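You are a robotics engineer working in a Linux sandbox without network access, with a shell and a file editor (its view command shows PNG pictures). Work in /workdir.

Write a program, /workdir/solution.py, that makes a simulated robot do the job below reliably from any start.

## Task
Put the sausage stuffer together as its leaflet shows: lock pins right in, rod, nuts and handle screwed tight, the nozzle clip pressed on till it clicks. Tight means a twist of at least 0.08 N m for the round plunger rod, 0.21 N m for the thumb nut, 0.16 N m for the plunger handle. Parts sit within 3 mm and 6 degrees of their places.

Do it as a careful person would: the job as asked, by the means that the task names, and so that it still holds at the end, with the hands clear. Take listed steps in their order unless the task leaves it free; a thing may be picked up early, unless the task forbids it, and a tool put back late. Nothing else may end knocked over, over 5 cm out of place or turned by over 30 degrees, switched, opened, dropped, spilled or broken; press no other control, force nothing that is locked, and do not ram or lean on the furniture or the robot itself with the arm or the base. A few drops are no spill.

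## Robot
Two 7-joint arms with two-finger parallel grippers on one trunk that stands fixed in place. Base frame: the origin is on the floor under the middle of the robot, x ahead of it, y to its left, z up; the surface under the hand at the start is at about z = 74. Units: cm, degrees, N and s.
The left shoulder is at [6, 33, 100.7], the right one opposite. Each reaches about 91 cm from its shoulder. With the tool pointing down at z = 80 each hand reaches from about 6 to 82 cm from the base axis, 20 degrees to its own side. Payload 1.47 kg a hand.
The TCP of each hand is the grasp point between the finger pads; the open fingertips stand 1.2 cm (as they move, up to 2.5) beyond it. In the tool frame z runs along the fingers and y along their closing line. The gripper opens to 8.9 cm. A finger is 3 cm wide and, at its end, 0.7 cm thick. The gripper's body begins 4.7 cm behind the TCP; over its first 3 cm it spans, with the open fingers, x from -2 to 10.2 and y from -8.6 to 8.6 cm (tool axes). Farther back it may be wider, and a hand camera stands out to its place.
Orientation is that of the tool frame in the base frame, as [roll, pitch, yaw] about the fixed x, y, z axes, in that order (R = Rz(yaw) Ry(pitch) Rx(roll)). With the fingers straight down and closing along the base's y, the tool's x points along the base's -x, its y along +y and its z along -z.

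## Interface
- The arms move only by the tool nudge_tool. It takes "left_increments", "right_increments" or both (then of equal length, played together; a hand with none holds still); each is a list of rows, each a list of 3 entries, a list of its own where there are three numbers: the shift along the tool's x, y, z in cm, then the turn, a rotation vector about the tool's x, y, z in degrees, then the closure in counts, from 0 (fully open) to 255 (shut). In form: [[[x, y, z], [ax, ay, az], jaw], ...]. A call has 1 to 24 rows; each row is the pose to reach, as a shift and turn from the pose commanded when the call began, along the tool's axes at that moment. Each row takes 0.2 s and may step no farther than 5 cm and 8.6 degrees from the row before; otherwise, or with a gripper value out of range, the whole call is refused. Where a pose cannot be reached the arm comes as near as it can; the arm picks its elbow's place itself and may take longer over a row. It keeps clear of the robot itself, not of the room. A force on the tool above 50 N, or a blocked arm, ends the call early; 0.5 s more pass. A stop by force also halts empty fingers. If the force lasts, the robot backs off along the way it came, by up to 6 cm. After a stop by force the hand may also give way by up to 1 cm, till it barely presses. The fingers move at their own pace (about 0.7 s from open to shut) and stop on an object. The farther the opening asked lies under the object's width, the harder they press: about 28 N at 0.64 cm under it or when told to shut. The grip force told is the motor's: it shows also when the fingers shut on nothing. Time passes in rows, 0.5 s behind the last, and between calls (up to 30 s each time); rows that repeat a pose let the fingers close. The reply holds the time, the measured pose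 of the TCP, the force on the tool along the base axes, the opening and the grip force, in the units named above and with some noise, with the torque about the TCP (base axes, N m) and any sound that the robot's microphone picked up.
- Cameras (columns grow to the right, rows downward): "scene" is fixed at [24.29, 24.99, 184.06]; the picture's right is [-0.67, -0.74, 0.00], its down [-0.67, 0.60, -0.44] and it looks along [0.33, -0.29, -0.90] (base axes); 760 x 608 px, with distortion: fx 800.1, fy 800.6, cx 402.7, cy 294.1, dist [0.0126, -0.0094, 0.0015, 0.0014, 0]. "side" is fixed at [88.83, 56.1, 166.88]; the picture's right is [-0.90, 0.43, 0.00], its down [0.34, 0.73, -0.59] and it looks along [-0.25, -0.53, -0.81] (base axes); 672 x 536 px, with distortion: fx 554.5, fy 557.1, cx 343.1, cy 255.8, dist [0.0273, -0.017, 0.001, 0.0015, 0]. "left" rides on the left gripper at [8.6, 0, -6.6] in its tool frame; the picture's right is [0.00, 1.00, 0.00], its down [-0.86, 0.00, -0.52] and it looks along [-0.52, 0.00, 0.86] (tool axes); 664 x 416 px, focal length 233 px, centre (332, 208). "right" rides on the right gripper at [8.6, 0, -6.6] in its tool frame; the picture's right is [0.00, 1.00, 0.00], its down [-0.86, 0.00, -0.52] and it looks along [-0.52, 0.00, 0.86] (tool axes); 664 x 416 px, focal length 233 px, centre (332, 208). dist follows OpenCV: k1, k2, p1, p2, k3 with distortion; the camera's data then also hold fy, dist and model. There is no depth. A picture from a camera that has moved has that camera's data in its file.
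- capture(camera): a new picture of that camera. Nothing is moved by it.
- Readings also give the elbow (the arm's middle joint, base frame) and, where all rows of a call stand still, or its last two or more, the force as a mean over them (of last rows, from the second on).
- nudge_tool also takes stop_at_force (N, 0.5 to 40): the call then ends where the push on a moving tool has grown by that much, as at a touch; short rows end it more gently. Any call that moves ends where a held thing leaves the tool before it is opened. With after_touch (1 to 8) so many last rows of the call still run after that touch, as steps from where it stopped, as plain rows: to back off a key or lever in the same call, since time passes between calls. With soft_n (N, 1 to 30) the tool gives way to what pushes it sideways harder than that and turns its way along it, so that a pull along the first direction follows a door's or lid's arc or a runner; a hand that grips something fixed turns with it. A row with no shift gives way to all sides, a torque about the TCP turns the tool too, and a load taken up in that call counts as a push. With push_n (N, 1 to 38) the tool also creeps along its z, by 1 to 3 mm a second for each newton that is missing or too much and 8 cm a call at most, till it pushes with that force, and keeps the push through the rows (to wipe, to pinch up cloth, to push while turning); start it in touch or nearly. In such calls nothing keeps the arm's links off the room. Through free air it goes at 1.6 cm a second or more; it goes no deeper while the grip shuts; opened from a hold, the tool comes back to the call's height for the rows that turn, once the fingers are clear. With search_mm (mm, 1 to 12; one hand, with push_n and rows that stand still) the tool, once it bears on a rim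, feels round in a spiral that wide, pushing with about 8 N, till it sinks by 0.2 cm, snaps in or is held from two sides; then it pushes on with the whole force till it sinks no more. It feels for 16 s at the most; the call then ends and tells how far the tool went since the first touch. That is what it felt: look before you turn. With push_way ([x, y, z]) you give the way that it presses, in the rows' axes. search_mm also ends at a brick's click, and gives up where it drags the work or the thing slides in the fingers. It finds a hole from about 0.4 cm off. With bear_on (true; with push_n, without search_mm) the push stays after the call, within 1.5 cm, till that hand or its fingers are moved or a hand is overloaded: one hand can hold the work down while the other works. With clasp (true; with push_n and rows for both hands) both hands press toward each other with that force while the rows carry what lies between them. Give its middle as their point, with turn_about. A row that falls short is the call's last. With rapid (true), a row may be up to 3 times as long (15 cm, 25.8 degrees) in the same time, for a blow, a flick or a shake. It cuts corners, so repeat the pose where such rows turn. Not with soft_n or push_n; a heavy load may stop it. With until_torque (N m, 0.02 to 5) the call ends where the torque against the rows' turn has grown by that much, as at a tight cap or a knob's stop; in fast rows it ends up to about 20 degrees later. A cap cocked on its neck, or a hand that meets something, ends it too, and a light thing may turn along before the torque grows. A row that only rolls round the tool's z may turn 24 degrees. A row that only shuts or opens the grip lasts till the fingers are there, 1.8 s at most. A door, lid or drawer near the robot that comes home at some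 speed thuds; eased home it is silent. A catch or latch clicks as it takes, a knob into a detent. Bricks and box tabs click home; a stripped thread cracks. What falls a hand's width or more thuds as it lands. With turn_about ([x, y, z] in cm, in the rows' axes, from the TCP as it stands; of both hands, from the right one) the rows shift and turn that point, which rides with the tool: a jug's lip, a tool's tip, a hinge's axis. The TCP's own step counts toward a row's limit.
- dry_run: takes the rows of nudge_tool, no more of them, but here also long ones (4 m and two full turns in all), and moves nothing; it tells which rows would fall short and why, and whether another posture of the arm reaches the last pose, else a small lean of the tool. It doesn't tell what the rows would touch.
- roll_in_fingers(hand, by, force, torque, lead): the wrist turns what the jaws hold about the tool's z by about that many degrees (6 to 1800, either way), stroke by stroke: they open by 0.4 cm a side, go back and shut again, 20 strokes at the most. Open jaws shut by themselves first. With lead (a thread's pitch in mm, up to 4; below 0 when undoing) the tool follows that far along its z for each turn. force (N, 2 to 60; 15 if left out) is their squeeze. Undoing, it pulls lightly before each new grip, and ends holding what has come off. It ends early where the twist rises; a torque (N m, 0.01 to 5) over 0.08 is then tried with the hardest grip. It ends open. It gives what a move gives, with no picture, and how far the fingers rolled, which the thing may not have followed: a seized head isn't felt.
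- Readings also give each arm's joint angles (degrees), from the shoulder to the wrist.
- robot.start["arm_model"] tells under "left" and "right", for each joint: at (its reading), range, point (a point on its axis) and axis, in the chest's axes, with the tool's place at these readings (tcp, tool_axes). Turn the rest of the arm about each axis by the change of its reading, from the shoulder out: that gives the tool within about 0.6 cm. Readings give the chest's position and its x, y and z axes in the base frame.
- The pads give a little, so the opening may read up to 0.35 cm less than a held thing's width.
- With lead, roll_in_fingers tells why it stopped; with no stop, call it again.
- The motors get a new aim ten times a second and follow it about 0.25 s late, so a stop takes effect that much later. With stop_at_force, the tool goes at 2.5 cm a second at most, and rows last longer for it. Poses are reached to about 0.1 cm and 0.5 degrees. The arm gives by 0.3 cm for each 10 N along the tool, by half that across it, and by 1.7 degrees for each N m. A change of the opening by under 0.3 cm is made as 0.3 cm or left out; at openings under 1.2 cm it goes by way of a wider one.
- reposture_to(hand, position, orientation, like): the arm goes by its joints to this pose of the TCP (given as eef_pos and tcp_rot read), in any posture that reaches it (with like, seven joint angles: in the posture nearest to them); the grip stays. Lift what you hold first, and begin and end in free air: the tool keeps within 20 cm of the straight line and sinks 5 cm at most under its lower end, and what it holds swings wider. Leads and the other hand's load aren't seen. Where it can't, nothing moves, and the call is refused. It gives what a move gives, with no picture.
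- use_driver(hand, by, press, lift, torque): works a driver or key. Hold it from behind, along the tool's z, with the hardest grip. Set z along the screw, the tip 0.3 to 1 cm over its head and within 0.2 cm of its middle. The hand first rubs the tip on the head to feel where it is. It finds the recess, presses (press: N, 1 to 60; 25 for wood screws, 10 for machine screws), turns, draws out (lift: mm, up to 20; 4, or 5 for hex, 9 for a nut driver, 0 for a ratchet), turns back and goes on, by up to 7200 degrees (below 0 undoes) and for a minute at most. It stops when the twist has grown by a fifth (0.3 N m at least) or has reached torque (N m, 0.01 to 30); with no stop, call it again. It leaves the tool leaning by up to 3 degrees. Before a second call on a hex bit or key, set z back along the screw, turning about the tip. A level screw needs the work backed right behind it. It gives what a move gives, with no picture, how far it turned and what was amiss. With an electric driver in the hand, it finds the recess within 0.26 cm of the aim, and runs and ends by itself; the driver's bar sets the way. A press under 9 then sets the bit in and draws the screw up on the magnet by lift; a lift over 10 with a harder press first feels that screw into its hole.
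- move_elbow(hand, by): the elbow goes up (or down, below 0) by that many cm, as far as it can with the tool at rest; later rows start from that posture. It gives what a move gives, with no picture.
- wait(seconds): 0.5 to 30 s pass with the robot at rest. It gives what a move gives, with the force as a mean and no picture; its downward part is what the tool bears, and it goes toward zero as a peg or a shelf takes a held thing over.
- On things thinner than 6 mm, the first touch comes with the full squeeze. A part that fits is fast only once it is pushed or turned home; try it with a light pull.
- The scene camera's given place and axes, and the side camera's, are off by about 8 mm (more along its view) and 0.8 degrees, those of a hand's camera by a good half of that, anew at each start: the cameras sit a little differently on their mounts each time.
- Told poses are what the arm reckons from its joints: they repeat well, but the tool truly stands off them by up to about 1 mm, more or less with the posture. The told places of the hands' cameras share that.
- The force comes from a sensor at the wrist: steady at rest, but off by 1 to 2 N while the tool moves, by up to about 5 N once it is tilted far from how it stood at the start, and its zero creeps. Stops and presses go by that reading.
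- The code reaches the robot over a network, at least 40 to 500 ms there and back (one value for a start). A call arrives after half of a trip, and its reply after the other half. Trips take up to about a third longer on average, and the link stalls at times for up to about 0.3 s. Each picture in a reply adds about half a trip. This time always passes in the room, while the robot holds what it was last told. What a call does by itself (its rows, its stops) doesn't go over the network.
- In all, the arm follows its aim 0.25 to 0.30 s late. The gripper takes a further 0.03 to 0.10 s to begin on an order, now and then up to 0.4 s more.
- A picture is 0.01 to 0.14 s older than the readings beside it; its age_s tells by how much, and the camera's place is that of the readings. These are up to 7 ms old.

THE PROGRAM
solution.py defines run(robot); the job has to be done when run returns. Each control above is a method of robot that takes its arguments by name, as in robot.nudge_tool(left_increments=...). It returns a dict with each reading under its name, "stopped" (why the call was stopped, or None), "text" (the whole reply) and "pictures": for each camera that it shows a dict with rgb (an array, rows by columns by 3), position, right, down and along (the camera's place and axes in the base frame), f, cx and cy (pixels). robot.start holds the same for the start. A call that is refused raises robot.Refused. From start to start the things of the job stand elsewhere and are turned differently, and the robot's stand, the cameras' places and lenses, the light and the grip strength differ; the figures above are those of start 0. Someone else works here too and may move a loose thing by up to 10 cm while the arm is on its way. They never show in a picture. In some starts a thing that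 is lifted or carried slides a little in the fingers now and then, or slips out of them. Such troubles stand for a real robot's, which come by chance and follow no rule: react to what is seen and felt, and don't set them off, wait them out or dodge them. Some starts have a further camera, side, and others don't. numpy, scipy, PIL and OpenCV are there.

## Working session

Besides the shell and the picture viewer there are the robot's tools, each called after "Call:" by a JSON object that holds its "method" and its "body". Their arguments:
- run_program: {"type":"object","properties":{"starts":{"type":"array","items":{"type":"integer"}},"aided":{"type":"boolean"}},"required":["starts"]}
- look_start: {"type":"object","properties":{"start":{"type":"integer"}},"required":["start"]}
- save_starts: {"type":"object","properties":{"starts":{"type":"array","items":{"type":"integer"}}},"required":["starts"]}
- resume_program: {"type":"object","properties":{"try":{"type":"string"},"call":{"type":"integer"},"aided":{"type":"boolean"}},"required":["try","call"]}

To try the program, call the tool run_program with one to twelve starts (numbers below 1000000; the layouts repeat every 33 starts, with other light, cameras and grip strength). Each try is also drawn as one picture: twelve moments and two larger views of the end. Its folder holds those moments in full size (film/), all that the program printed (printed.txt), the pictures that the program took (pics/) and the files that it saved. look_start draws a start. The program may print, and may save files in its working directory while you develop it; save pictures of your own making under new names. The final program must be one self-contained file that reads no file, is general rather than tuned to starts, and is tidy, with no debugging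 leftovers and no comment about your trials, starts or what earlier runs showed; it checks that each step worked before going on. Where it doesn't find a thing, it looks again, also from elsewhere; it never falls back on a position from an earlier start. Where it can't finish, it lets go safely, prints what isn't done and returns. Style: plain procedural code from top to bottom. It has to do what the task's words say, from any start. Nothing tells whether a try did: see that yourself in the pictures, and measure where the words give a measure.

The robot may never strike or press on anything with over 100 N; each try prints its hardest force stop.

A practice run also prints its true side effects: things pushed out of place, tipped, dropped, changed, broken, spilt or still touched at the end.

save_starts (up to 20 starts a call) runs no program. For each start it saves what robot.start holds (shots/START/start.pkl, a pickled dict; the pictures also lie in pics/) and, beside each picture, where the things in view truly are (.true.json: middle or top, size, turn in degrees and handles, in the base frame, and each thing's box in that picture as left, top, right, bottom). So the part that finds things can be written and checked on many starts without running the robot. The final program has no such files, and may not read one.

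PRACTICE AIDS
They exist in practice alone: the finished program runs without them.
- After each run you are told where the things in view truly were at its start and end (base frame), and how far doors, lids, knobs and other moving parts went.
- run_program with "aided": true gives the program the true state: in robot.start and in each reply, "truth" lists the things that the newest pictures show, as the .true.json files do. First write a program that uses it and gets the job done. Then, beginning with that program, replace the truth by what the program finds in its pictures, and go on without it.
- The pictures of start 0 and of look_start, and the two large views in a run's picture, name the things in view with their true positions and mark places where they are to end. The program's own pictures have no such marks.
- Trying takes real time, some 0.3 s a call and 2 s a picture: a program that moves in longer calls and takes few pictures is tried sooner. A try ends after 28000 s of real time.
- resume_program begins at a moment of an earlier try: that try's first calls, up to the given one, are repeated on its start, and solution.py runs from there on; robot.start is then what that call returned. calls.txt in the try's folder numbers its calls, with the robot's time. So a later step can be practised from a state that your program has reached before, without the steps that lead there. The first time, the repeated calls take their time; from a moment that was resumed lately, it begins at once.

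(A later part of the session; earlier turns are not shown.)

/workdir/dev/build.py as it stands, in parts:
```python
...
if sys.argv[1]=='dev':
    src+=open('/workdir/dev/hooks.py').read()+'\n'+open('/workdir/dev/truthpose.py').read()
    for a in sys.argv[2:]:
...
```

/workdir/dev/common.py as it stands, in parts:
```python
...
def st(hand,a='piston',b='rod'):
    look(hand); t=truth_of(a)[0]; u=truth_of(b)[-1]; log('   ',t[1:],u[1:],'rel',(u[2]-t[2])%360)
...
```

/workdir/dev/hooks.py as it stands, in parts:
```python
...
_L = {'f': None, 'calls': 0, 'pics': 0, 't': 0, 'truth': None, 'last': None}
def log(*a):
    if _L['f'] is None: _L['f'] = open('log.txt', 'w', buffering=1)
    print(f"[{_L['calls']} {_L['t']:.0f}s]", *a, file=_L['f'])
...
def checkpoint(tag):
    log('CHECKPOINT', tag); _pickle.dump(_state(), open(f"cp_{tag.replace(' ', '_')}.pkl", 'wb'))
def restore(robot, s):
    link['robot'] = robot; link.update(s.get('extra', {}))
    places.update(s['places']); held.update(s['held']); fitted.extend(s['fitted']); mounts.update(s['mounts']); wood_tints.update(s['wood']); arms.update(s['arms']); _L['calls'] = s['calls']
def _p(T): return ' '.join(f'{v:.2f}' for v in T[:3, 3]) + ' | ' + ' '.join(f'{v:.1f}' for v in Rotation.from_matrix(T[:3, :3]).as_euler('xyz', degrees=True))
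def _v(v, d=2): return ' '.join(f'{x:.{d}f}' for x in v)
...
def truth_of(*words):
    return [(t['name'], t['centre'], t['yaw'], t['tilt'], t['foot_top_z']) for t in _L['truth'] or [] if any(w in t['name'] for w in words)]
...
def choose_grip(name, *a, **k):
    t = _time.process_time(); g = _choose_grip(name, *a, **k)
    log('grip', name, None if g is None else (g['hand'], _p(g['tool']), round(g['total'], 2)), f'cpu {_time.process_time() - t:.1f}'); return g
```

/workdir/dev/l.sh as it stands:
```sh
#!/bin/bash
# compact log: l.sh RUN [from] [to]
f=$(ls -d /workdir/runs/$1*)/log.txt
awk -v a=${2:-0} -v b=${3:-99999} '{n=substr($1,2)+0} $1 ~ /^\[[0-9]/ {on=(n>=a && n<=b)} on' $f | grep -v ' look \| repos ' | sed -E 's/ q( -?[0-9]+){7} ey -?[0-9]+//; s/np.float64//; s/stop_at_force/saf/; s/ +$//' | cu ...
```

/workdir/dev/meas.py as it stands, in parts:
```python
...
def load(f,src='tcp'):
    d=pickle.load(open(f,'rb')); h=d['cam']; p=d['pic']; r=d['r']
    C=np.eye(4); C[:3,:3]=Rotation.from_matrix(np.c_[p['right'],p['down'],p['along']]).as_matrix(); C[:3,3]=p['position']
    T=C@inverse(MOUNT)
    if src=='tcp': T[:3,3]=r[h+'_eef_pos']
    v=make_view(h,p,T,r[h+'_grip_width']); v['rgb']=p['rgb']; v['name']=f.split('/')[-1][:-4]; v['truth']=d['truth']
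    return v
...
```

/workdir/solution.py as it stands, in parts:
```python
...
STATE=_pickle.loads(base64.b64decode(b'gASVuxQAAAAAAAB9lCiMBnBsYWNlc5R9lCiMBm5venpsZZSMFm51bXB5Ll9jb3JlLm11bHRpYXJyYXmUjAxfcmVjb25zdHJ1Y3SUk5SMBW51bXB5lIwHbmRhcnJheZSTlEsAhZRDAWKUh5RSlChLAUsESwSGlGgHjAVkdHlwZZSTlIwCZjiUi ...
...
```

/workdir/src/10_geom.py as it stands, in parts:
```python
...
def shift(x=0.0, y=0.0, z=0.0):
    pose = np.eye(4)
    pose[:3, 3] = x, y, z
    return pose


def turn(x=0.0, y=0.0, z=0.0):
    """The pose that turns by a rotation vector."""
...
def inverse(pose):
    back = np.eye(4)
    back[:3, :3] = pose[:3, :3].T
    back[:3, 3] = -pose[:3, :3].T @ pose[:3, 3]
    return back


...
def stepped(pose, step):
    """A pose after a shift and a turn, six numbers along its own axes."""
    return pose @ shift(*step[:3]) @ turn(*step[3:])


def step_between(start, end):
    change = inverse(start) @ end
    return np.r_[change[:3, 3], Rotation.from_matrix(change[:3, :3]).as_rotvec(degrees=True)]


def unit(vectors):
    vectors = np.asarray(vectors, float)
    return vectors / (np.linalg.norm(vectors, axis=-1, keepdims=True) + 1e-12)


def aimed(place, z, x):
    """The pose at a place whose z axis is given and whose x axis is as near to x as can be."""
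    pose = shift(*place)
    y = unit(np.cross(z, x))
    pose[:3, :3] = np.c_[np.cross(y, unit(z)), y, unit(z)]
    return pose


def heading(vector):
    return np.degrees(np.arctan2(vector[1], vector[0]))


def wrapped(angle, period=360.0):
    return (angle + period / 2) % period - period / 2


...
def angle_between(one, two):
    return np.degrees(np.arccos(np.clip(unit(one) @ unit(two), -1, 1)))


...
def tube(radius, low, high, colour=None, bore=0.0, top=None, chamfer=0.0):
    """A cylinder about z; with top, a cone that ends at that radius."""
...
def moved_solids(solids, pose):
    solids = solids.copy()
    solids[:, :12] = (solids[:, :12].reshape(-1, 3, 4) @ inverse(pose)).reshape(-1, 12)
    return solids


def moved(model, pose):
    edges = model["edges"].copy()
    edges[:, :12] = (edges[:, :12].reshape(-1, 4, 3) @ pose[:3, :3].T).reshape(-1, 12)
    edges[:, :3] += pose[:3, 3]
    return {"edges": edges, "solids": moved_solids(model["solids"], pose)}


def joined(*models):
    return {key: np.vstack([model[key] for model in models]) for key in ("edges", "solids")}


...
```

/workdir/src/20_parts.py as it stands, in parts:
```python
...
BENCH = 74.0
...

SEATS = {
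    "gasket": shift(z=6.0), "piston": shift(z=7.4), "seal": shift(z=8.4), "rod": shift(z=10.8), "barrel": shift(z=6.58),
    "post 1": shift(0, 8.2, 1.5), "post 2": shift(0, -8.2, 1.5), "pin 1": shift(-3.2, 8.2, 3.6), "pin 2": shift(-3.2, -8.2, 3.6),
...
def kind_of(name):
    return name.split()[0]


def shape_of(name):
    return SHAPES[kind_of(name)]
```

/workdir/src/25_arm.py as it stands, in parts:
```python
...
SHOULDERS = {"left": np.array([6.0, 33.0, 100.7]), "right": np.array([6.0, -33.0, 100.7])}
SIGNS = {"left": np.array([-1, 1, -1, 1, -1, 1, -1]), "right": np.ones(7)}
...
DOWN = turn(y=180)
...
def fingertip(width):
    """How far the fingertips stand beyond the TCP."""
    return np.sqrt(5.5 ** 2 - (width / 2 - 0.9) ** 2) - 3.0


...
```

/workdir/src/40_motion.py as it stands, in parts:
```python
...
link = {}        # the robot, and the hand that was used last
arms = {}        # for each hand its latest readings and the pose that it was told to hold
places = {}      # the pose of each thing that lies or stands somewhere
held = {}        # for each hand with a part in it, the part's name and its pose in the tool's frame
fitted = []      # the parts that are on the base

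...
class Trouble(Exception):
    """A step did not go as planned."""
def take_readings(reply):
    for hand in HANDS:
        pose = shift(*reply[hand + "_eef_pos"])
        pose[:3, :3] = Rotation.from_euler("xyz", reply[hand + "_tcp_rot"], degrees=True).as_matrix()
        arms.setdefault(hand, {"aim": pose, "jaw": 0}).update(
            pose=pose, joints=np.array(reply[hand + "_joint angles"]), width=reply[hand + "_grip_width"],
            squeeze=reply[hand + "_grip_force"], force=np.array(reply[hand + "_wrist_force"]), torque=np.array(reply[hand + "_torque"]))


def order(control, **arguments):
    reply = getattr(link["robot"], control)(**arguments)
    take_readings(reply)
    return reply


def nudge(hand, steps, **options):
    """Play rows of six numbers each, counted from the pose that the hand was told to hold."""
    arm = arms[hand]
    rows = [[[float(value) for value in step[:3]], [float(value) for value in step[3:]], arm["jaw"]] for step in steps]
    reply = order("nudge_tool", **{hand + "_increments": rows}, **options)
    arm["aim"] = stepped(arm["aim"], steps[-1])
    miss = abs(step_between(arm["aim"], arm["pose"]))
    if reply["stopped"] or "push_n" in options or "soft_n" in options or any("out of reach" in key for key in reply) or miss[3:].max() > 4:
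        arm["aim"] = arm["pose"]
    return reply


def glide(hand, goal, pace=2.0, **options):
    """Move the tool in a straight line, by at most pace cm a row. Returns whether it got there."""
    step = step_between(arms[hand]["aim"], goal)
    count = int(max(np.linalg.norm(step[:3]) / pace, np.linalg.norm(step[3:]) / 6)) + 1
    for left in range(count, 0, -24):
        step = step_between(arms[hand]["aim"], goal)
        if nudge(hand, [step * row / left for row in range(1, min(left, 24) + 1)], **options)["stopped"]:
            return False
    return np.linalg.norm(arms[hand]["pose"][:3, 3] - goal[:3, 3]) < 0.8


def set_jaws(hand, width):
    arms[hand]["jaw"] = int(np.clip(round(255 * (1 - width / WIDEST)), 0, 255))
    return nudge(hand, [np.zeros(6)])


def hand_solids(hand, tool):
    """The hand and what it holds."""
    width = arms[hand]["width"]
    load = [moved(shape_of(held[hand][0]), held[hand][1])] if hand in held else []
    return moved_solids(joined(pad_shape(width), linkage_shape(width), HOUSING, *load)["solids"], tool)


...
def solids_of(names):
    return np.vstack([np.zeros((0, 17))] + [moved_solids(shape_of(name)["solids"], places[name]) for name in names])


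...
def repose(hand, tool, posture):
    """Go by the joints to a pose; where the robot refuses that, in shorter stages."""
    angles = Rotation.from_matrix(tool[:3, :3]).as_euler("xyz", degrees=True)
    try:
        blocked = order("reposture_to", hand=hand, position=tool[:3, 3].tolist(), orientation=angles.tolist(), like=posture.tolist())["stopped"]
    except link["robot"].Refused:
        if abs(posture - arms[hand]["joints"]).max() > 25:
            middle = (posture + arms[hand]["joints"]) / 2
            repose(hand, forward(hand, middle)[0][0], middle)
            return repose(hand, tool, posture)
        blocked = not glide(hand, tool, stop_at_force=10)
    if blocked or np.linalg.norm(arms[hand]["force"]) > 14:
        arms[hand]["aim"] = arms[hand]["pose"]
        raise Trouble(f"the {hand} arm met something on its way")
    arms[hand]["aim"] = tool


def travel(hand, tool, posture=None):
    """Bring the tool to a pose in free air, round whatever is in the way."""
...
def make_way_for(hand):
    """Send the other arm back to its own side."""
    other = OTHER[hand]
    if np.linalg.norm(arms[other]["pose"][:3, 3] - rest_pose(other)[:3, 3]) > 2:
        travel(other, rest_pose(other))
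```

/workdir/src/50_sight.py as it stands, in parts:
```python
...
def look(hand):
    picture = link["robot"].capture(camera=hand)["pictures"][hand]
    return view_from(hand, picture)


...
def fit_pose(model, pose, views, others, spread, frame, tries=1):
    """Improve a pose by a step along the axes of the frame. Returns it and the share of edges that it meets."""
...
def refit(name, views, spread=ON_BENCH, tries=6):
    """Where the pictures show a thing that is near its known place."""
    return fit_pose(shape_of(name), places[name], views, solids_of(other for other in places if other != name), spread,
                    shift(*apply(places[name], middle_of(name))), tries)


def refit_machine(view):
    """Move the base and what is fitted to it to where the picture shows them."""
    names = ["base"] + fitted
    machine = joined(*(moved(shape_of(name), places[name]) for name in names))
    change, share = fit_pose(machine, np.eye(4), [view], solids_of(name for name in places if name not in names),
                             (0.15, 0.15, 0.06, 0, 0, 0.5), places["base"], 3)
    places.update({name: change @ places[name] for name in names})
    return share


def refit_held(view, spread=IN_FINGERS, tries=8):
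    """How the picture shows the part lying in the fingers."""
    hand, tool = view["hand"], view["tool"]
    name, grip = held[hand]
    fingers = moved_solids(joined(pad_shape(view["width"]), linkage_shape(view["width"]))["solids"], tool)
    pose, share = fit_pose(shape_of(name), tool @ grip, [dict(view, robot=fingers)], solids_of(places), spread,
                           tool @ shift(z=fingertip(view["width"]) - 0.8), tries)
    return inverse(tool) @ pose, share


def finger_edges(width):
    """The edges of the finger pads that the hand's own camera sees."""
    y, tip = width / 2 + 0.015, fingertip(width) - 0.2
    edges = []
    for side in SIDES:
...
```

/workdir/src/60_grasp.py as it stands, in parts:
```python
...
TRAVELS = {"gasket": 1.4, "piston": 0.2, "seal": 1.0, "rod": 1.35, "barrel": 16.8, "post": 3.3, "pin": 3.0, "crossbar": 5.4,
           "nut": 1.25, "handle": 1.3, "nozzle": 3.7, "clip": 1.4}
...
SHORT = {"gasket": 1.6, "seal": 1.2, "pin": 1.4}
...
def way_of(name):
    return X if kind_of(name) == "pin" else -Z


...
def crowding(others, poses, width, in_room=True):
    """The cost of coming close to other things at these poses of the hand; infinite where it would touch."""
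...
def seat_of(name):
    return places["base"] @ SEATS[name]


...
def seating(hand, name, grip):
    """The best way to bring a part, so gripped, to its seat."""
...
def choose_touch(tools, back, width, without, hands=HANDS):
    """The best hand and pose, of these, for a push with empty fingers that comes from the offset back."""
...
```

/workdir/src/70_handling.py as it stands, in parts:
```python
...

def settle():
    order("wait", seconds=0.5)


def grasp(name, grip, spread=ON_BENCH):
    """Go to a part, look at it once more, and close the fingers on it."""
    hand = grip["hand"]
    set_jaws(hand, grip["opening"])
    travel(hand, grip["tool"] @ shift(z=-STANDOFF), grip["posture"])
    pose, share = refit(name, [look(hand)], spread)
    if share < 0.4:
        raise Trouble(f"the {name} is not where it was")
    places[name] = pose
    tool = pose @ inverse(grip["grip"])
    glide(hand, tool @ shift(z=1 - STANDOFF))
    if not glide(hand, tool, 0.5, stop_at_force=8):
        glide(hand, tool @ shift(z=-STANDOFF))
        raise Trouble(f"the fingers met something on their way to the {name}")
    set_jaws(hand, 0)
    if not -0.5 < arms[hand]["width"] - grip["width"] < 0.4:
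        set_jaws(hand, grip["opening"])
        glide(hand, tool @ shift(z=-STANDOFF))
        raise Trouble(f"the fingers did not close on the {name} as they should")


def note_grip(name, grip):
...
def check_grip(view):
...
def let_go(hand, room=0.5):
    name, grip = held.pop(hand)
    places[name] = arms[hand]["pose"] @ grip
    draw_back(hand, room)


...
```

```bash
cd /workdir; W=230 dev/l.sh 028 421 441; W=230 dev/l.sh 028 463 481
```

```text
[421 633s] nudge r 1r j157  60.50 -0.81 100.80 | -179.8 0.3 -89.8 F 0.0 0.2 0.0 T -0.02 -0.01 0.01 w 3.4 0.0
[422 634s] nudge r 3r j157  60.52 -0.79 102.91 | -179.7 0.3 -89.8 F 0.3 0.2 0.1 T -0.03 0.04 0.00 w 3.4 0.0
[423 636s] nudge r 8r j157  60.43 -0.71 102.90 | 179.6 -0.3 90.6 F 0.0 0.4 0.1 T -0.03 0.01 0.01 w 3.4 0.1
[424 638s] nudge r 4r j157 {'saf': 8} 60.53 -0.80 100.36 | 179.6 -0.3 90.2 F -0.3 0.2 0.2 T -0.02 -0.05 0.01 w 3.4 0.1
[425 639s] nudge r 1r j255  60.54 -0.78 100.32 | 179.6 -0.3 90.2 F 0.3 0.2 0.3 T -0.01 -0.02 0.01 w 2.21 27.4
[426 641s] nudge r 8r j255 {'push_n': 10, 'until_torque': 0.06} 60.55 -0.91 100.22 | -179.5 -0.1 -89.9 F -1.3 -2.2 8.8 T -0.37 0.09 0.04 w 2.21 27.9
[427 641s]     ([60.6, -0.9, 91.2], 53.0, 0, [84.8, 97.5]) ([60.6, -0.9, 98.2], -90.0, 0, [96.6, 99.8]) rel 217.0
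[428 643s] nudge r 1r j157  60.56 -0.91 100.22 | -179.5 -0.1 -89.9 F -0.2 -0.1 0.2 T 0.01 -0.04 0.01 w 3.44 0.0
[429 644s] nudge r 2r j157  60.47 -0.82 101.65 | -179.5 -0.1 -89.9 F -0.2 -0.2 0.1 T 0.04 -0.04 0.01 w 3.44 0.2
[430 646s] nudge r 8r j157  60.54 -0.84 101.73 | 179.5 -0.3 90.6 F 0.7 0.0 0.6 T -0.02 -0.01 -0.03 w 3.44 0.6
[431 648s] nudge r 4r j157 {'saf': 8} 60.55 -0.75 99.50 | 179.6 -0.3 90.3 F 0.3 0.3 0.2 T -0.03 0.01 0.00 w 3.44 0.2
[432 648s] nudge r 1r j255  60.54 -0.75 99.55 | 179.5 -0.3 90.3 F 0.9 0.5 1.4 T -0.05 -0.05 0.01 w 2.21 27.9
[433 651s] nudge r 8r j255 {'push_n': 10, 'until_torque': 0.06} 60.58 -0.75 99.48 | -179.5 -0.1 -89.6 F 1.0 -0.4 8.7 T -0.22 0.17 0.03 w 2.21 28.2
[434 651s]     ([60.6, -0.7, 91.2], 159.0, 0, [84.8, 97.5]) ([60.5, -0.7, 98.1], -90.0, 0, [96.5, 99.7]) rel 111.0
[435 653s] nudge r 1r j157  60.56 -0.76 99.48 | -179.5 -0.1 -89.8 F 0.3 0.3 0.2 T -0.04 0.04 0.00 w 3.4 0.0
[436 654s] nudge r 3r j157  60.54 -0.77 100.90 | -179.5 -0.1 -89.8 F 0.2 -0.1 0.0 T 0.02 0.03 0.00 w 3.4 0.0
[437 656s] nudge r 8r j157  60.53 -0.79 100.95 | 179.6 -0.2 90.5 F 0.3 -0.1 0.2 T 0.02 -0.07 -0.01 w 3.44 0.4
[438 658s] nudge r 4r j157 {'saf': 8} 60.53 -0.79 98.71 | 179.7 -0.1 90.4 F 0.3 0.3 0.5 T -0.03 -0.01 0.00 w 3.44 0.2
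[439 659s] nudge r 1r j255  60.54 -0.79 98.79 | 179.6 -0.1 90.4 F 0.8 -0.5 1.9 T -0.07 -0.03 0.01 w 2.21 27.7
[440 661s] nudge r 8r j255 {'push_n': 10, 'until_torque': 0.06} 60.58 -0.73 98.73 | -179.5 -0.0 -89.6 F 0.4 0.5 9.4 T -0.28 0.21 0.02 w 2.21 27.8
[441 661s]     ([60.6, -0.8, 91.2], -127.0, 0, [84.8, 97.5]) ([60.6, -0.8, 98.1], -89.0, 0, [96.5, 99.7]) rel 38.0
[463 693s] nudge r 1r j157  60.50 -0.68 96.62 | -179.6 -0.2 -89.7 F 0.1 -0.3 0.4 T 0.05 0.00 0.00 w 3.44 0.0
[464 694s] nudge r 2r j157  60.54 -0.82 98.11 | -179.6 -0.2 -89.7 F 0.3 0.1 -0.3 T 0.00 0.04 0.01 w 3.44 0.2
[465 696s] nudge r 8r j157  60.53 -0.81 98.15 | 179.7 -0.3 90.4 F 0.9 -0.1 0.6 T 0.00 -0.03 -0.02 w 3.49 0.9
[466 698s] nudge r 4r j157 {'saf': 8} 60.53 -0.78 95.93 | 179.8 -0.3 90.3 F 0.1 0.0 0.1 T 0.01 0.01 0.01 w 3.44 0.1
[467 699s] nudge r 1r j255  60.54 -0.79 95.93 | 179.8 -0.3 90.2 F 0.5 -0.4 0.1 T 0.05 0.04 -0.01 w 2.21 27.4
[468 700s] nudge r 8r j255 {'push_n': 10, 'until_torque': 0.06} 60.58 -0.75 95.91 | 179.9 -0.7 19.9 F 0.7 -0.2 0.0 T 0.03 -0.01 -0.02 w 2.16 27.7  STOP row 4 (right hand): the torque grew by the amount asked; the commanded pose is
[469 700s]     ([60.6, -0.7, 91.2], -36.0, 0, [84.8, 97.5]) ([60.6, -0.7, 98.0], 10.0, 0, [96.4, 99.6]) rel 46.0
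[469 700s] CHECKPOINT handle_down
[470 702s] nudge r 1r j157  60.58 -0.75 95.90 | 179.9 -0.7 19.9 F 0.3 -0.3 0.1 T 0.05 0.02 0.00 w 3.36 0.1
[471 703s] nudge r 3r j157  60.56 -0.78 99.04 | 179.9 -0.7 20.0 F 0.0 -0.1 0.2 T 0.02 -0.01 0.01 w 3.36 0.0
[472 706s] nudge r 12r j157  60.63 -0.79 99.06 | -179.5 0.6 -124.9 F 0.1 -0.2 0.0 T 0.03 -0.01 0.01 w 3.36 0.0   ['right hand out of reach, approached as far as the arm can: row 10 (row 10: joint 7 at its end (1 is at the shoulder
[473 707s] nudge r 1r j83  60.59 -0.72 99.08 | -179.4 0.5 -124.8 F 0.0 -0.3 0.3 T 0.05 -0.01 0.01 w 5.96 0.1
[474 711s] nudge r 18r j83 {'saf': 4} 60.58 -0.76 95.56 | -179.4 0.5 -124.8 F -0.1 0.2 0.3 T -0.01 -0.04 0.01 w 5.96 0.1
[474 711s] CHECKPOINT handle_top
[475 713s] nudge r 6r j83 {'push_n': 20, 'bear_on': True} 60.57 -0.72 94.93 | -179.6 0.7 -124.8 F -2.3 -3.2 19.5 T -0.15 0.33 0.01 w 6.01 0.2
[476 715s] nudge r 5r j83 {'push_n': 20, 'bear_on': True} 60.61 -0.62 94.95 | -179.8 1.0 -134.0 F 5.9 -3.4 19.6 T 0.02 0.30 3.25 w 6.59 17.8
[477 715s]     ([60.6, -0.7, 91.2], 136.0, 0, [84.8, 97.5]) ([60.6, -0.7, 98.0], -152.0, 0, [96.4, 99.6]) rel 72.0
[477 715s] [('white piston', [60.6, -0.8, 83.7], -140.0, 0, [81.4, 86.0])]
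[478 717s] nudge r 5r j83 {'push_n': 20, 'bear_on': True} 60.19 -0.39 94.95 | 179.8 1.2 -147.0 F -1.7 -3.0 19.6 T -0.08 0.21 4.11 w 6.93 27.8
[479 717s]     ([60.2, -0.5, 91.2], 126.0, 0, [84.8, 97.5]) ([60.2, -0.5, 98.0], -165.0, 0, [96.4, 99.6]) rel 69.0
[479 717s] [('white piston', [60.2, -0.6, 83.7], -150.0, 0, [81.4, 86.0])]
[480 719s] nudge r 5r j83 {'push_n': 20, 'bear_on': True} 60.11 -0.17 94.93 | 179.4 1.1 -161.8 F -3.0 -0.9 21.7 T -0.12 0.28 3.98 w 7.16 27.7
[481 719s]     ([60.1, -0.4, 91.2], 113.0, 0, [84.8, 97.5]) ([60.1, -0.4, 98.0], -180.0, 0, [96.4, 99.6]) rel 67.0
[481 719s] [('white piston', [60.1, -0.4, 83.7], -163.0, 0, [81.4, 86.0])]
```

```bash
cd /workdir; W=230 dev/l.sh 026 365 367; W=230 dev/l.sh 025 365 369 | grep nudge; W=260 dev/l.sh 026 386 398 | grep nudge; W=260 dev/l.sh 026 423 427 | grep nudge; W=250 dev/l.sh 015 | grep -v "nudge.*r j[0-9]* *[0-9]" | head -30
```

```text
[365 558s] nudge r 2r j255 {'push_n': 8, 'search_mm': 3} 60.64 -0.93 94.62 | -179.7 0.0 -89.5 F -0.5 0.5 6.8 T 0.08 0.08 0.03 w 3.19 28.1   ['the right tool went since the first touch: [0.07, -0.21, 0.0]']
[365 558s] {'stopped': None, 't': 558.0, 'the right tool went since the first touch': [0.07, -0.21, 0.0]}
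[366 560s] nudge r 1r j129  60.64 -0.92 94.62 | -179.9 0.0 -89.5 F 0.0 0.0 -0.2 T 0.01 0.00 0.00 w 4.37 0.0
[367 561s] nudge r 7r j129  60.62 -1.18 99.07 | -179.9 0.0 -89.5 F 0.1 -0.2 0.2 T 0.04 0.00 0.01 w 4.37 0.1
[367 561s] CHECKPOINT bar_done
[367 561s] grip nut 2 ('right', '49.80 -12.80 76.97 | 180.0 0.0 -109.0', (0.82)) cpu 0.9
[365 558s] nudge r 2r j255 {'push_n': 8, 'search_mm': 3} 60.66 -0.93 94.61 | -179.7 0.0 -89.5 F -0.5 0.5 6.8 T 0.08 0.08 0.03 w 3.19 28.1   ['the right tool went since the first touch: [0.07, -0.21, 0.0]']
[367 562s] nudge r 17r j255  60.67 -1.15 100.58 | 180.0 -0.3 -89.7 F 0.1 0.1 -2.3 T -0.01 0.00 0.01 w 3.19 28.6
[369 565s] nudge r 7r j255  65.02 -1.01 100.25 | 180.0 -0.4 -89.7 F 0.3 -0.3 -2.1 T 0.05 0.04 0.01 w 3.19 27.5
[386 587s] nudge r 15r j255 {'saf': 4} 60.89 -9.12 97.13 | 179.9 -1.3 -44.9 F 0.1 0.3 0.9 T 0.08 -0.02 0.01 w 3.0 27.8  STOP row 13 (right hand): force as was asked; the commanded pose now lies on the row's line, as far along as the to ["stopped in row 13 (rig
[388 588s] nudge r 1r j134  60.89 -9.12 97.13 | 179.9 -1.3 -44.9 F 0.2 -0.1 0.4 T 0.02 0.02 0.01 w 4.2 0.0
[389 590s] nudge r 9r j134  60.84 -9.18 97.16 | -179.3 1.1 168.3 F 0.1 -0.2 0.2 T 0.03 0.01 0.00 w 4.2 0.1
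[390 591s] nudge r 1r j255  60.84 -9.18 97.13 | -179.3 1.0 168.3 F -0.1 0.2 0.4 T 0.01 -0.02 0.01 w 3.0 27.8
[391 596s] nudge r 12r j255 {'until_torque': 0.08} 60.85 -9.13 97.00 | -179.2 -0.3 -120.1 F -1.9 1.1 0.3 T 0.19 0.38 0.03 w 3.0 28.0
[393 597s] nudge r 1r j134  60.86 -9.18 97.01 | -178.5 -0.7 -120.0 F 0.0 0.0 0.0 T 0.01 0.00 0.01 w 4.2 0.1
[394 600s] nudge r 12r j134  60.86 -9.18 97.02 | -179.4 1.1 165.0 F 0.1 0.5 0.1 T -0.06 0.02 0.00 w 4.2 0.0
[395 602s] nudge r 1r j255  60.88 -9.17 97.01 | -179.4 1.1 164.9 F 0.5 0.5 0.4 T -0.03 0.06 0.01 w 3.0 28.5
[396 605s] nudge r 12r j255 {'until_torque': 0.08} 60.82 -9.14 96.93 | -179.2 -0.4 -123.1 F -1.4 1.1 0.1 T 0.12 0.25 0.03 w 3.0 27.8
[398 606s] nudge r 1r j134  60.85 -9.15 96.95 | -178.8 -0.3 -123.1 F -0.1 -0.2 0.2 T 0.04 -0.02 0.01 w 4.2 0.0
[423 653s] nudge r 1r j138  60.91 -9.16 96.56 | -178.8 -0.4 -122.8 F 0.0 0.1 0.3 T 0.00 -0.02 0.00 w 4.07 0.0
[424 656s] nudge r 12r j138  60.83 -9.16 96.56 | -179.2 1.0 164.6 F 0.0 0.0 0.3 T 0.01 0.00 0.00 w 4.07 0.1
[425 658s] nudge r 1r j255  60.84 -9.15 96.56 | -179.2 1.0 164.5 F 0.0 0.2 0.6 T 0.02 -0.02 0.01 w 2.83 27.8
[426 661s] nudge r 12r j255 {'until_torque': 0.08} 60.94 -9.13 96.51 | 179.3 -0.6 3.3 F 0.6 0.7 -0.1 T 0.10 -0.11 -0.08 w 2.83 28.4  STOP row 9 (right hand): the torque grew by the amount asked; the commanded pose is now the measured one ['stopped in row 9 (ri
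[198 282s] CHECKPOINT rod_done
[198 282s] grip barrel ('right', '72.65 -21.37 82.35 | -180.0 45.0 -170.0', (4.94)) cpu 1.2
[203 290s] refit barrel 72.42 -21.35 73.98 | 0.0 -0.0 -5.0 moved -0.08 0.05 -0.02 share 0.80
[208 296s] held barrel change -0.04 0.04 0.09 0.03 0.05 0.28 share 0.77
[212 303s] CHECKPOINT barrel_high
[214 309s] held barrel change -0.01 -0.00 0.02 -0.04 0.19 0.19 share 0.89
[214 309s] machine moved 0.04 0.12 0.10 0.00 0.00 0.32 share 0.60
[214 309s] refit piston 60.85 -0.71 81.50 | 0.3 0.4 0.6 moved -0.26 -0.13 -0.00 share 0.66
[214 309s] err 0.25 -0.06 -0.05 -0.19 0.19 -0.61 [('steel barrel', [60.6, -0.8, 88.9], -75.0, 1, [83.8, 94.0])]
[216 310s] held barrel change -0.01 -0.00 0.00 -0.00 0.04 -0.01 share 0.85
[216 310s] machine moved -0.04 0.01 0.03 0.00 0.00 -0.05 share 0.68
[216 310s] refit piston 60.79 -0.71 81.53 | 0.3 0.4 0.5 moved -0.01 -0.01 -0.00 share 0.67
[216 310s] err 0.05 -0.04 0.03 -0.21 0.22 -0.06 [('steel barrel', [60.4, -0.9, 89.0], -74.0, 1, [83.9, 94.1])]
[217 312s] CHECKPOINT barrel_over
[218 314s]   at 0.01 -0.03 2.55 -0.08 0.05 -0.09
[219 314s]     ([60.9, -0.8, 83.7], -75.0, 0, [81.4, 86.0]) ([60.3, -0.8, 88.2], -74.0, 1, [83.1, 93.4]) rel 1.0
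[219 314s] CHECKPOINT barrel_on
[219 314s] END real 79 cpu 4
```

```bash
cd /workdir; python3 - <<'E'
p='/workdir/src/40_motion.py'; s=open(p).read()
a=s.index('def order('); b=s.index('def set_jaws')
s=s[:a]+'''def order(control, **arguments):
    reply = getattr(link["robot"], control)(**arguments)
    take_readings(reply)
    return reply


def check_loads():
    """Notice a part that has slipped out of the fingers."""
    for hand, (name, grip) in list(held.items()):
        if arms[hand]["jaw"] == 255 and arms[hand]["width"] < 0.5 * arms[hand]["gripped"]:
            del held[hand]
            lost[name] = (arms[hand]["pose"] @ grip)[:3, 3]
            raise Trouble(f"the {name} slipped out of the fingers")


def nudge(hand, steps, **options):
    """Play rows of six numbers each, counted from the pose that the hand was told to hold."""
    arm = arms[hand]
    rows = [[[float(value) for value in step[:3]], [float(value) for value in step[3:]], arm["jaw"]] for step in steps]
    reply = order("nudge_tool", **{hand + "_increments": rows}, **options)
    arm["aim"] = stepped(arm["aim"], steps[-1])
    miss = abs(step_between(arm["aim"], arm["pose"]))
    if reply["stopped"] or arm["crept"] or "push_n" in options or any("out of reach" in key for key in reply) or miss[3:].max() > 4:
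        arm["aim"] = arm["pose"]
    arm["crept"] = "push_n" in options or (arm["crept"] and not np.any(steps))
    check_loads()
    return reply


def glide(hand, goal, pace=2.0, **options):
    """Move the tool in a straight line, by at most pace cm a row. Returns whether it got there."""
    for _ in range(1 + arms[hand]["crept"]):
        step = step_between(arms[hand]["aim"], goal)
        count = int(max(np.linalg.norm(step[:3]) / pace, np.linalg.norm(step[3:]) / 6)) + 1
        for left in range(count, 0, -24):
            step = step_between(arms[hand]["aim"], goal)
            if nudge(hand, [step * row / left for row in range(1, min(left, 24) + 1)], **options)["stopped"]:
                return False
    return np.linalg.norm(arms[hand]["pose"][:3, 3] - goal[:3, 3]) < 0.8


'''+s[b:]
s=s.replace('{"aim": pose, "jaw": 0}','{"aim": pose, "jaw": 0, "crept": False}')
s=s.replace('''fitted = []  ''','''lost = {}        # for each part whose place is not known, where it was last
fitted = []  ''')
s=s.replace('''        blocked = not glide(hand, tool, stop_at_force=10)
    if blocked or np.linalg.norm(arms[hand]["force"]) > 14:
        arms[hand]["aim"] = arms[hand]["pose"]
        raise Trouble(f"the {hand} arm met something on its way")
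    arms[hand]["aim"] = tool
''','''        blocked = not glide(hand, tool, stop_at_force=10)
    blocked = blocked or np.linalg.norm(arms[hand]["force"]) > 14
    arms[hand].update(aim=arms[hand]["pose"] if blocked else tool, crept=False)
    check_loads()
    if blocked:
        raise Trouble(f"the {hand} arm met something on its way")
''')
open(p,'w').write(s)

p='/workdir/src/70_handling.py'; s=open(p).read()
s=s.replace('''        raise Trouble(f"the fingers did not close on the {name} as they should")
''','''        raise Trouble(f"the fingers did not close on the {name} as they should")
    arms[hand]["gripped"] = arms[hand]["width"]
''')
s=s.replace('''def settle():
    order("wait", seconds=0.5)


''','')
open(p,'w').write(s)

p='/workdir/src/50_sight.py'; s=open(p).read()
a=s.index('def refit_machine'); b=s.index('def refit_held')
s=s[:a]+'''def refit_machine(view):
    """Move the base and what is fitted to it to where the picture shows them."""
    names = ["base"] + fitted
    machine = joined(*(moved(shape_of(name), places[name]) for name in names))
    level = shift(z=BENCH - places["base"][2, 3])
    change, share = fit_pose(machine, level, [view], solids_of(name for name in places if name not in names),
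                             (0.15, 0.15, 0.05, 0, 0, 0.5), places["base"], 3)
    if share > 0.4:
        places.update({name: change @ places[name] for name in names})
    return share


def refit_top(name, view):
    """Where the upper end of a fitted part stands; it may be loose on its seat, or lean."""
    model = shape_of(name)
    upper = dict(model, edges=model["edges"][model["edges"][:, 2] > model["edges"][:, 2].max() - 6])
    pose, share = fit_pose(upper, places[name], [view], solids_of(other for other in places if other != name),
                           (0.18, 0.18, 0, 0, 0, 0), places["base"], 4)
    if share > 0.45:
        places[name] = pose
    return share


'''+s[b:]
open(p,'w').write(s)
E
cat > src/80_steps.py <<'E'


# ---------------------------------------------------------------- bringing a part to its seat

GUIDES = {"seal": ["piston"], "rod": ["piston"], "crossbar": ["post 1", "post 2"], "nut 1": ["post 1"], "nut 2": ["post 2"], "handle": ["rod"]}
ASIDE = {"crossbar": 4.5, "handle": 3.0, "nut": 2.5}                   # held so far aside, the part does not hide its guides
ENTERED = {"rod": 1.0, "nut": 0.95, "handle": 0.97, "clip": 0.95}      # so far from its seat, the part is surely on its way in


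def load_pose(hand):
    return arms[hand]["pose"] @ held[hand][1]


def bring(hand, pose, pace, **options):
    """Glide so that the part in the hand comes to a pose."""
    return glide(hand, pose @ inverse(held[hand][1]), pace, **options)


def guided_seat(name):
    """A part's seat, shifted as far as the parts that it goes on to stand off theirs."""
    offsets = [places[guide][:3, 3] - seat_of(guide)[:3, 3] for guide in GUIDES.get(name, ["base"])]
    return shift(*np.mean(offsets, axis=0)[:2]) @ seat_of(name)


def line_up(hand, name):
    """Hold a part just short of where it goes in. Returns its goal, as this hand's camera sees it, and the way in."""
    kind, way = kind_of(name), places["base"][:3, :3] @ way_of(name)
    _, goal, posture = seating(hand, name, {"grip": held[hand][1], "width": arms[hand]["width"]})
    if goal is None:
        raise Trouble(f"the {name} lies badly in the fingers")
    on_seat = inverse(seat_of(name)) @ goal
    entry = TRAVELS[kind] - SHORT.get(kind, 0)
    side = (goal @ inverse(held[hand][1]))[:3, 1] * (1, 1, 0)
    side = ASIDE.get(kind, 0) * side * (-1 if side @ (goal[:3, 3] - SHOULDERS[hand]) > 0 else 1)
    travel(hand, shift(*side - max(entry + 1.5, 2) * way) @ goal @ inverse(held[hand][1]), posture)
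    hover = -max(FIRST_TOUCH.get(kind, entry) + 0.7, 0.7) * way
    for attempt in range(4):
        view = look(hand)
        check_grip(view)
        if attempt == 0 or name not in GUIDES:
            refit_machine(view)
        for guide in GUIDES.get(name, ()) if attempt == 0 or kind not in ASIDE else ():
            refit_top(guide, view)
        goal = guided_seat(name) @ on_seat
        error = step_between(shift(*hover) @ goal, load_pose(hand))
        if attempt and np.linalg.norm(error[:3]) < 0.3:
            break
        if not bring(hand, shift(*-(entry + 1.0) * way) @ goal, 1.0, stop_at_force=5) if attempt == 0 and kind in FIRST_TOUCH else False:
            raise Trouble(f"the {name} met something on its way")
        if not bring(hand, shift(*hover) @ goal, 0.8, stop_at_force=5):
            raise Trouble(f"the {name} met something on its way")
    bring(hand, shift(*hover) @ goal, 0.8)
    return goal, way


def insert(hand, name):
    """Put the part in the hand on its seat, feeling round for the way in where it catches."""
    kind = kind_of(name)
    goal, way = line_up(hand, name)
    bring(hand, shift(*(0 if kind in SHORT else 0.3) * way) @ goal, 0.15, stop_at_force=4)
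    for width in (3, 5, None):
        if (goal[:3, 3] - load_pose(hand)[:3, 3]) @ way < ENTERED.get(kind, 0.4):
            return
        if width and kind not in ("gasket", "seal", "piston"):
            nudge(hand, [np.zeros(6)] * 2, push_n=8, search_mm=width, push_way=(way @ arms[hand]["aim"][:3, :3]).tolist())
    bring(hand, shift(*-max(TRAVELS[kind] - SHORT.get(kind, 0) + 1.5, 2) * way) @ goal, 0.8)
    raise Trouble(f"the {name} did not go in")


def note_fitted(name):
    places[name] = guided_seat(name)
    fitted.append(name)


def seen_on_seat(hand, name, spread=(0.25, 0.25, 0.25, 3, 3, 0)):
    """Look at a fitted part. Returns its pose in the axes of its seat, and how well the picture shows it."""
    view = look(hand)
    refit_machine(view)
    pose, share = refit(name, [view], spread)
    return inverse(seat_of(name)) @ pose, share


def press(hand, tool, posture, back, force):
    """Push with the fingers from the offset back towards a pose. Returns how far short of it they stop."""
    make_way_for(hand)
    travel(hand, shift(*back) @ tool, posture)
    glide(hand, shift(*-0.5 * unit(back)) @ tool, 0.2, stop_at_force=force)
    short = (arms[hand]["pose"][:3, 3] - tool[:3, 3]) @ unit(back)
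    glide(hand, shift(*back + 1.5 * Z) @ tool, 0.8)
    return short


def level_ring(hand, name):
    """Press a ring down where it has caught on its way."""
    thickness, width = {"gasket": (0.58, 8.35), "seal": (0.78, 6.75)}[name]
    for _ in range(4):
        pose, share = seen_on_seat(hand, name)
        if share < 0.35 or np.hypot(*pose[:2, 3]) > 1.0:
            break
        if angle_between(pose[:3, 2], Z) < 2.5 and pose[2, 3] < 0.18:
            return
        top = seat_of(name) @ shift(*pose[:2, 3], thickness + fingertip(width)) @ turn(z=heading(pose[:3, 2]))
        tools = [(abs(wrapped(angle - 90, 180)) / 15, top @ turn(z=angle) @ DOWN) for angle in range(0, 360, 30)]
        hand, tool, posture = choose_touch(tools, 3 * Z, width, [name, "piston", "base"])
        set_jaws(hand, width)
        press(hand, tool, posture, 3 * Z, 7)
    raise Trouble(f"the {name} does not lie on its seat")


def push_pin_home(name):
    """The fingers that hold a pin cannot follow it right in, so a fingertip pushes it the rest of the way."""
    seat = seat_of(name)
    tools = [(abs(swing) / 30 + abs(tilt - 35) / 30, seat @ turn(z=swing) @ DOWN @ turn(y=-tilt) @ shift(1.5, 0, -fingertip(0)))
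             for tilt in (25, 35, 45) for swing in (0, 20, -20)]
    hand, tool, posture = choose_touch(tools, -3 * seat[:3, 0], 0, [name])
    set_jaws(hand, 0)
    for force, height in ((8, 0), (14, 0.3), (14, -0.3)):
        if press(hand, shift(z=height) @ tool, posture, -3 * seat[:3, 0], force) < 0.35:
            return
    raise Trouble(f"the {name} does not go right in")


# ---------------------------------------------------------------- screwing

TIGHT = {"rod": 0.08, "nut": 0.21, "handle": 0.16}
PITCH = {"rod": 0.1, "nut": 0.125, "handle": 0.1}
ROLL_LIMIT = 160
GIVE = 0.03         # cm that the arm gives along the tool for each newton


def rolled(hand):
    """How far the last joint stands from the middle of its range; clockwise seen from above counts up."""
    return SIGNS[hand][6] * arms[hand]["joints"][6]


def roll(hand, angle, sink=0.0, pace=23.5, **options):
    count = int(np.ceil(abs(angle) / pace)) or 1
    return nudge(hand, [np.array([0, 0, sink, 0, 0, angle]) * row / count for row in range(1, count + 1)], **options)


def twist(hand):
    return arms[hand]["torque"][2]


def upright(hand, place):
    """The tool's pose at a place, pointing straight down and turned as it is now."""
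    return aimed(place, -Z, arms[hand]["aim"][:3, 0])


def regrip(hand, name, place, back):
    """Open the fingers, turn the wrist back and close them again. Returns the twist that is read with no load."""
    clear = 2.4 if name == "handle" else 0.7 * arms[hand]["crept"]
    set_jaws(hand, arms[hand]["gripped"] + 1.3)
    if clear:
        glide(hand, upright(hand, place + clear * Z), 1.3)
    roll(hand, -back)
    unloaded = twist(hand)
    there = glide(hand, upright(hand, place), 0.7, stop_at_force=8)
    if there:
        set_jaws(hand, 0)
    if not there or abs(arms[hand]["width"] - arms[hand]["gripped"]) > 0.45:
        raise Trouble(f"the fingers lost their hold on the {name}")
    return unloaded


def tighten(hand, name, place):
    """Turn on in small steps till the twist is well above what is asked, or the fingers slip above it."""
    unloaded, twists = regrip(hand, name, place, max(0, rolled(hand) - 40)), [0.0]
    for _ in range(18):
        nudge(hand, [np.array([0, 0, 0, 0, 0, 4.0])] * 2)
        twists.append(twist(hand) - unloaded)
        if np.mean(twists[-2:]) > 1.5 * TIGHT[kind_of(name)]:
            return True
    return np.mean(twists[-6:]) > 1.15 * TIGHT[kind_of(name)]


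def tighten_handle(hand, place):
    """Nothing holds the plunger but the piston's friction, so the fingertips press on the handle as they turn it.

    The handle ends along the crossbar. Returns whether it is tight.
    """
    top = place + (load_pose(hand)[2, 3] + 3.14 + fingertip(6) - arms[hand]["pose"][2, 3]) * Z
    left = (heading(load_pose(hand)[:3, 0]) - heading(places["base"][:3, 0]) - 50) % 180 + 50
    across, twists = 90, []
    set_jaws(hand, arms[hand]["gripped"] + 1.3)
    while left > 1:
        glide(hand, upright(hand, top + 0.8 * Z), 1.0)
        roll(hand, (rolled(hand) + across + ROLL_LIMIT) % 180 - ROLL_LIMIT - rolled(hand))
        set_jaws(hand, 6)
        unloaded, weightless = twist(hand), arms[hand]["force"][2]
        if glide(hand, upright(hand, top - 0.5 * Z), 0.2, stop_at_force=4):
            raise Trouble("the fingertips missed the handle")
        for _ in range(3):
            nudge(hand, [np.array([0, 0, GIVE * (28 + weightless - arms[hand]["force"][2]), 0, 0, 0])] * 2)
        angle = min(left, 130)
        for _ in range(4):
            roll(hand, angle / 4, pace=5)
            twists.append(twist(hand) - unloaded)
            if twists[-1] > 0.8:
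                raise Trouble("the handle is caught on something")
        left, across = left - angle, 0
    glide(hand, upright(hand, top + 0.8 * Z), 0.5)
    roll(hand, 90 if rolled(hand) < 0 else -90)
    return np.mean(twists[-3:]) > 1.2 * TIGHT["handle"]


def screw_tight(hand, name):
    """Screw on the part in the hand, which has entered its thread."""
    kind = kind_of(name)
    place = np.r_[load_pose(hand)[:2, 3], arms[hand]["pose"][2, 3]]
    lowest = place[2] + seat_of(name)[2, 3] - load_pose(hand)[2, 3] - 0.1
    for _ in range(26):
        back = rolled(hand) + ROLL_LIMIT
        regrip(hand, name, place, back // 180 * 180 if kind == "handle" else back)
        angle = min(ROLL_LIMIT - rolled(hand), 180 if kind == "handle" else 320)
        sink, before = PITCH[kind] * angle / 360, rolled(hand)
        if kind == "handle":
            nudge(hand, [np.array([0, 0, 10 * GIVE, 0, 0, 0])])
        stopped = roll(hand, angle, sink, until_torque=0.065)["stopped"]
        place[2] = max(lowest, place[2] - sink * (rolled(hand) - before) / angle)
        if (stopped or place[2] == lowest) and (tighten_handle(hand, place) if kind == "handle" else tighten(hand, name, place)):
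            return
    raise Trouble(f"the {name} does not come tight")


def piston_grip(hand):
    """A grip on the piston's hub that leaves room for the other hand to turn the rod."""
    sweep = joined(tube(4, 20, 23), tube(7.5, 23, 28), tube(11.5, 28, 60))["solids"]
    sweep = moved_solids(sweep, places["base"])
    return choose_grip("piston", lambda hand, grip: crowding(sweep, [grip["tool"]], grip["opening"]), [hand], ("rod", "seal"))
E
python3 - <<'E'
p='/workdir/src/80_steps.py'; s=open(p).read()
s=s.replace('''        if not bring(hand, shift(*-(entry + 1.0) * way) @ goal, 1.0, stop_at_force=5) if attempt == 0 and kind in FIRST_TOUCH else False:
            raise Trouble(f"the {name} met something on its way")
''','')
s=s.replace("hover = -max(FIRST_TOUCH.get(kind, entry) + 0.7, 0.7) * way","hover = -max((2.7 if kind == \"barrel\" else entry) + 0.7, 0.7) * way")
open(p,'w').write(s)
p='/workdir/src/20_parts.py'; s=open(p).read()
s=s.replace('''SEATS = {
    "gasket"''','''SEATS = {
    "base": np.eye(4), "gasket"''')
open(p,'w').write(s)
p='/workdir/dev/hooks.py'; s=open(p).read()
s=s.replace("arms.update(s['arms']); _L","arms.update(s['arms']); [a.setdefault('crept',False) for a in arms.values()]; [a.setdefault('gripped',a['width']) for a in arms.values()]; _L")
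s+='''_refit_top = refit_top
def refit_top(name, view):
    b = places[name]; s = _refit_top(name, view); log('top', name, _v(places[name][:2, 3]), 'off seat', _v(places[name][:2, 3] - seat_of(name)[:2, 3]), f'share {s:.2f}'); return s
_line_up = line_up
def line_up(hand, name):
    g, w = _line_up(hand, name); log('lined up', name, 'err', _v(step_between(g, load_pose(hand))), truth_of(kind_of(name))); _L['goal'] = g; return g, w
_insert = insert
def insert(hand, name):
    _insert(hand, name); log('inserted', name, _v(step_between(_L['goal'], load_pose(hand))))
_press = press
def press(*a, **k):
    s = _press(*a, **k); log('pressed, short', round(s, 2)); return s
'''
open(p,'w').write(s)
E
cat > dev/exp2.py <<'E'
def run(robot):
    restore(robot,STATE); name='handle'; hand='right'
    insert(hand,name); checkpoint('handle_in')
    _r=regrip
    def rg(*a):
        u=_r(*a); st(hand,'rod','handle'); return u
    globals()['regrip']=rg
    screw_tight(hand,name); st(hand,'rod','handle')
    let_go(hand); note_fitted(name); log(seen_on_seat(hand,name,(0.2,0.2,0.2,0,0,5)),truth_of('piston','rod','handle'))
    checkpoint('handle_done')
E
python3 dev/build.py dev dev/common.py dev/exp2.py runs/027_start8/cp_handle_passed.pkl
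```

```text
resume at call 390
1726 lines
```

Call:
{"method": "resume_program", "body": {"try": "027_start8", "call": 390, "aided": true}}

```text
start 8: the program ran to its end; ended at 748 s after 115 calls; force stops 0; side effects: none; picture: runs/029_start8/film.png
truly, at the start (base frame, cm): stuffer base middle [64.7, -1.8, 77.7], turned -88.0 degrees; yellow gasket middle [46.8, -21.9, 75.5], turned -89.0 degrees; white piston middle [77.7, -36.5, 76.3], turned 137.0 degrees; blue seal middle [47.0, -33.4, 75.6], turned -89.0 degrees; steel barrel middle [72.5, -21.4, 79.0], turned -95.0 degrees; square post middle [73.2, 25.0, 84.3], turned -92.0 degrees; lock pin middle [51.5, 10.1, 74.8], turned -97.0 degrees; square post middle [72.9, 15.0, 84.3], turned -92.0 degrees; lock pin middle [50.0, 2.2, 74.8], turned -73.0 degrees; red crossbar middle [62.6, -26.7, 74.7], turned -93.0 degrees; white nozzle middle [54.0, 35.0, 76.8], turned -125.0 degrees; thumb nut middle [45.6, -4.8, 74.9], turned 36.0 degrees; thumb nut middle [49.8, -12.8, 74.9], turned -94.0 degrees; round plunger rod middle [73.0, 20.0, 81.1], turned -92.0 degrees; plunger handle middle [64.7, 18.5, 75.1], turned -76.0 degrees; nozzle clip middle [40.8, 20.2, 74.7], turned -23.0 degrees
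truly, at the end (base frame, cm): stuffer base middle [60.7, -0.9, 77.7], turned -89.0 degrees; yellow gasket middle [60.7, -0.9, 80.3], turned -167.0 degrees; white piston middle [60.8, -1.0, 83.7], turned 118.0 degrees; blue seal middle [60.8, -1.0, 82.8], turned -24.0 degrees; steel barrel middle [60.8, -0.9, 85.6], turned -79.0 degrees; square post middle [60.7, 7.3, 85.1], turned -89.0 degrees; lock pin middle [59.8, 7.3, 77.6], turned -92.0 degrees; square post middle [60.8, -9.1, 85.1], turned -89.0 degrees; lock pin middle [60.0, -9.0, 77.6], turned -87.0 degrees; red crossbar middle [60.7, -0.9, 92.7], turned 91.0 degrees; white nozzle middle [54.0, 35.0, 76.8], turned -125.0 degrees; thumb nut middle [45.6, -4.8, 74.9], turned 36.0 degrees; thumb nut middle [49.8, -12.8, 74.9], turned -94.0 degrees; round plunger rod middle [60.8, -1.0, 91.2], turned 29.0 degrees; plunger handle middle [60.8, -1.0, 97.9], turned 91.0 degrees; nozzle clip middle [40.8, 20.2, 74.7], turned -23.0 degrees
```

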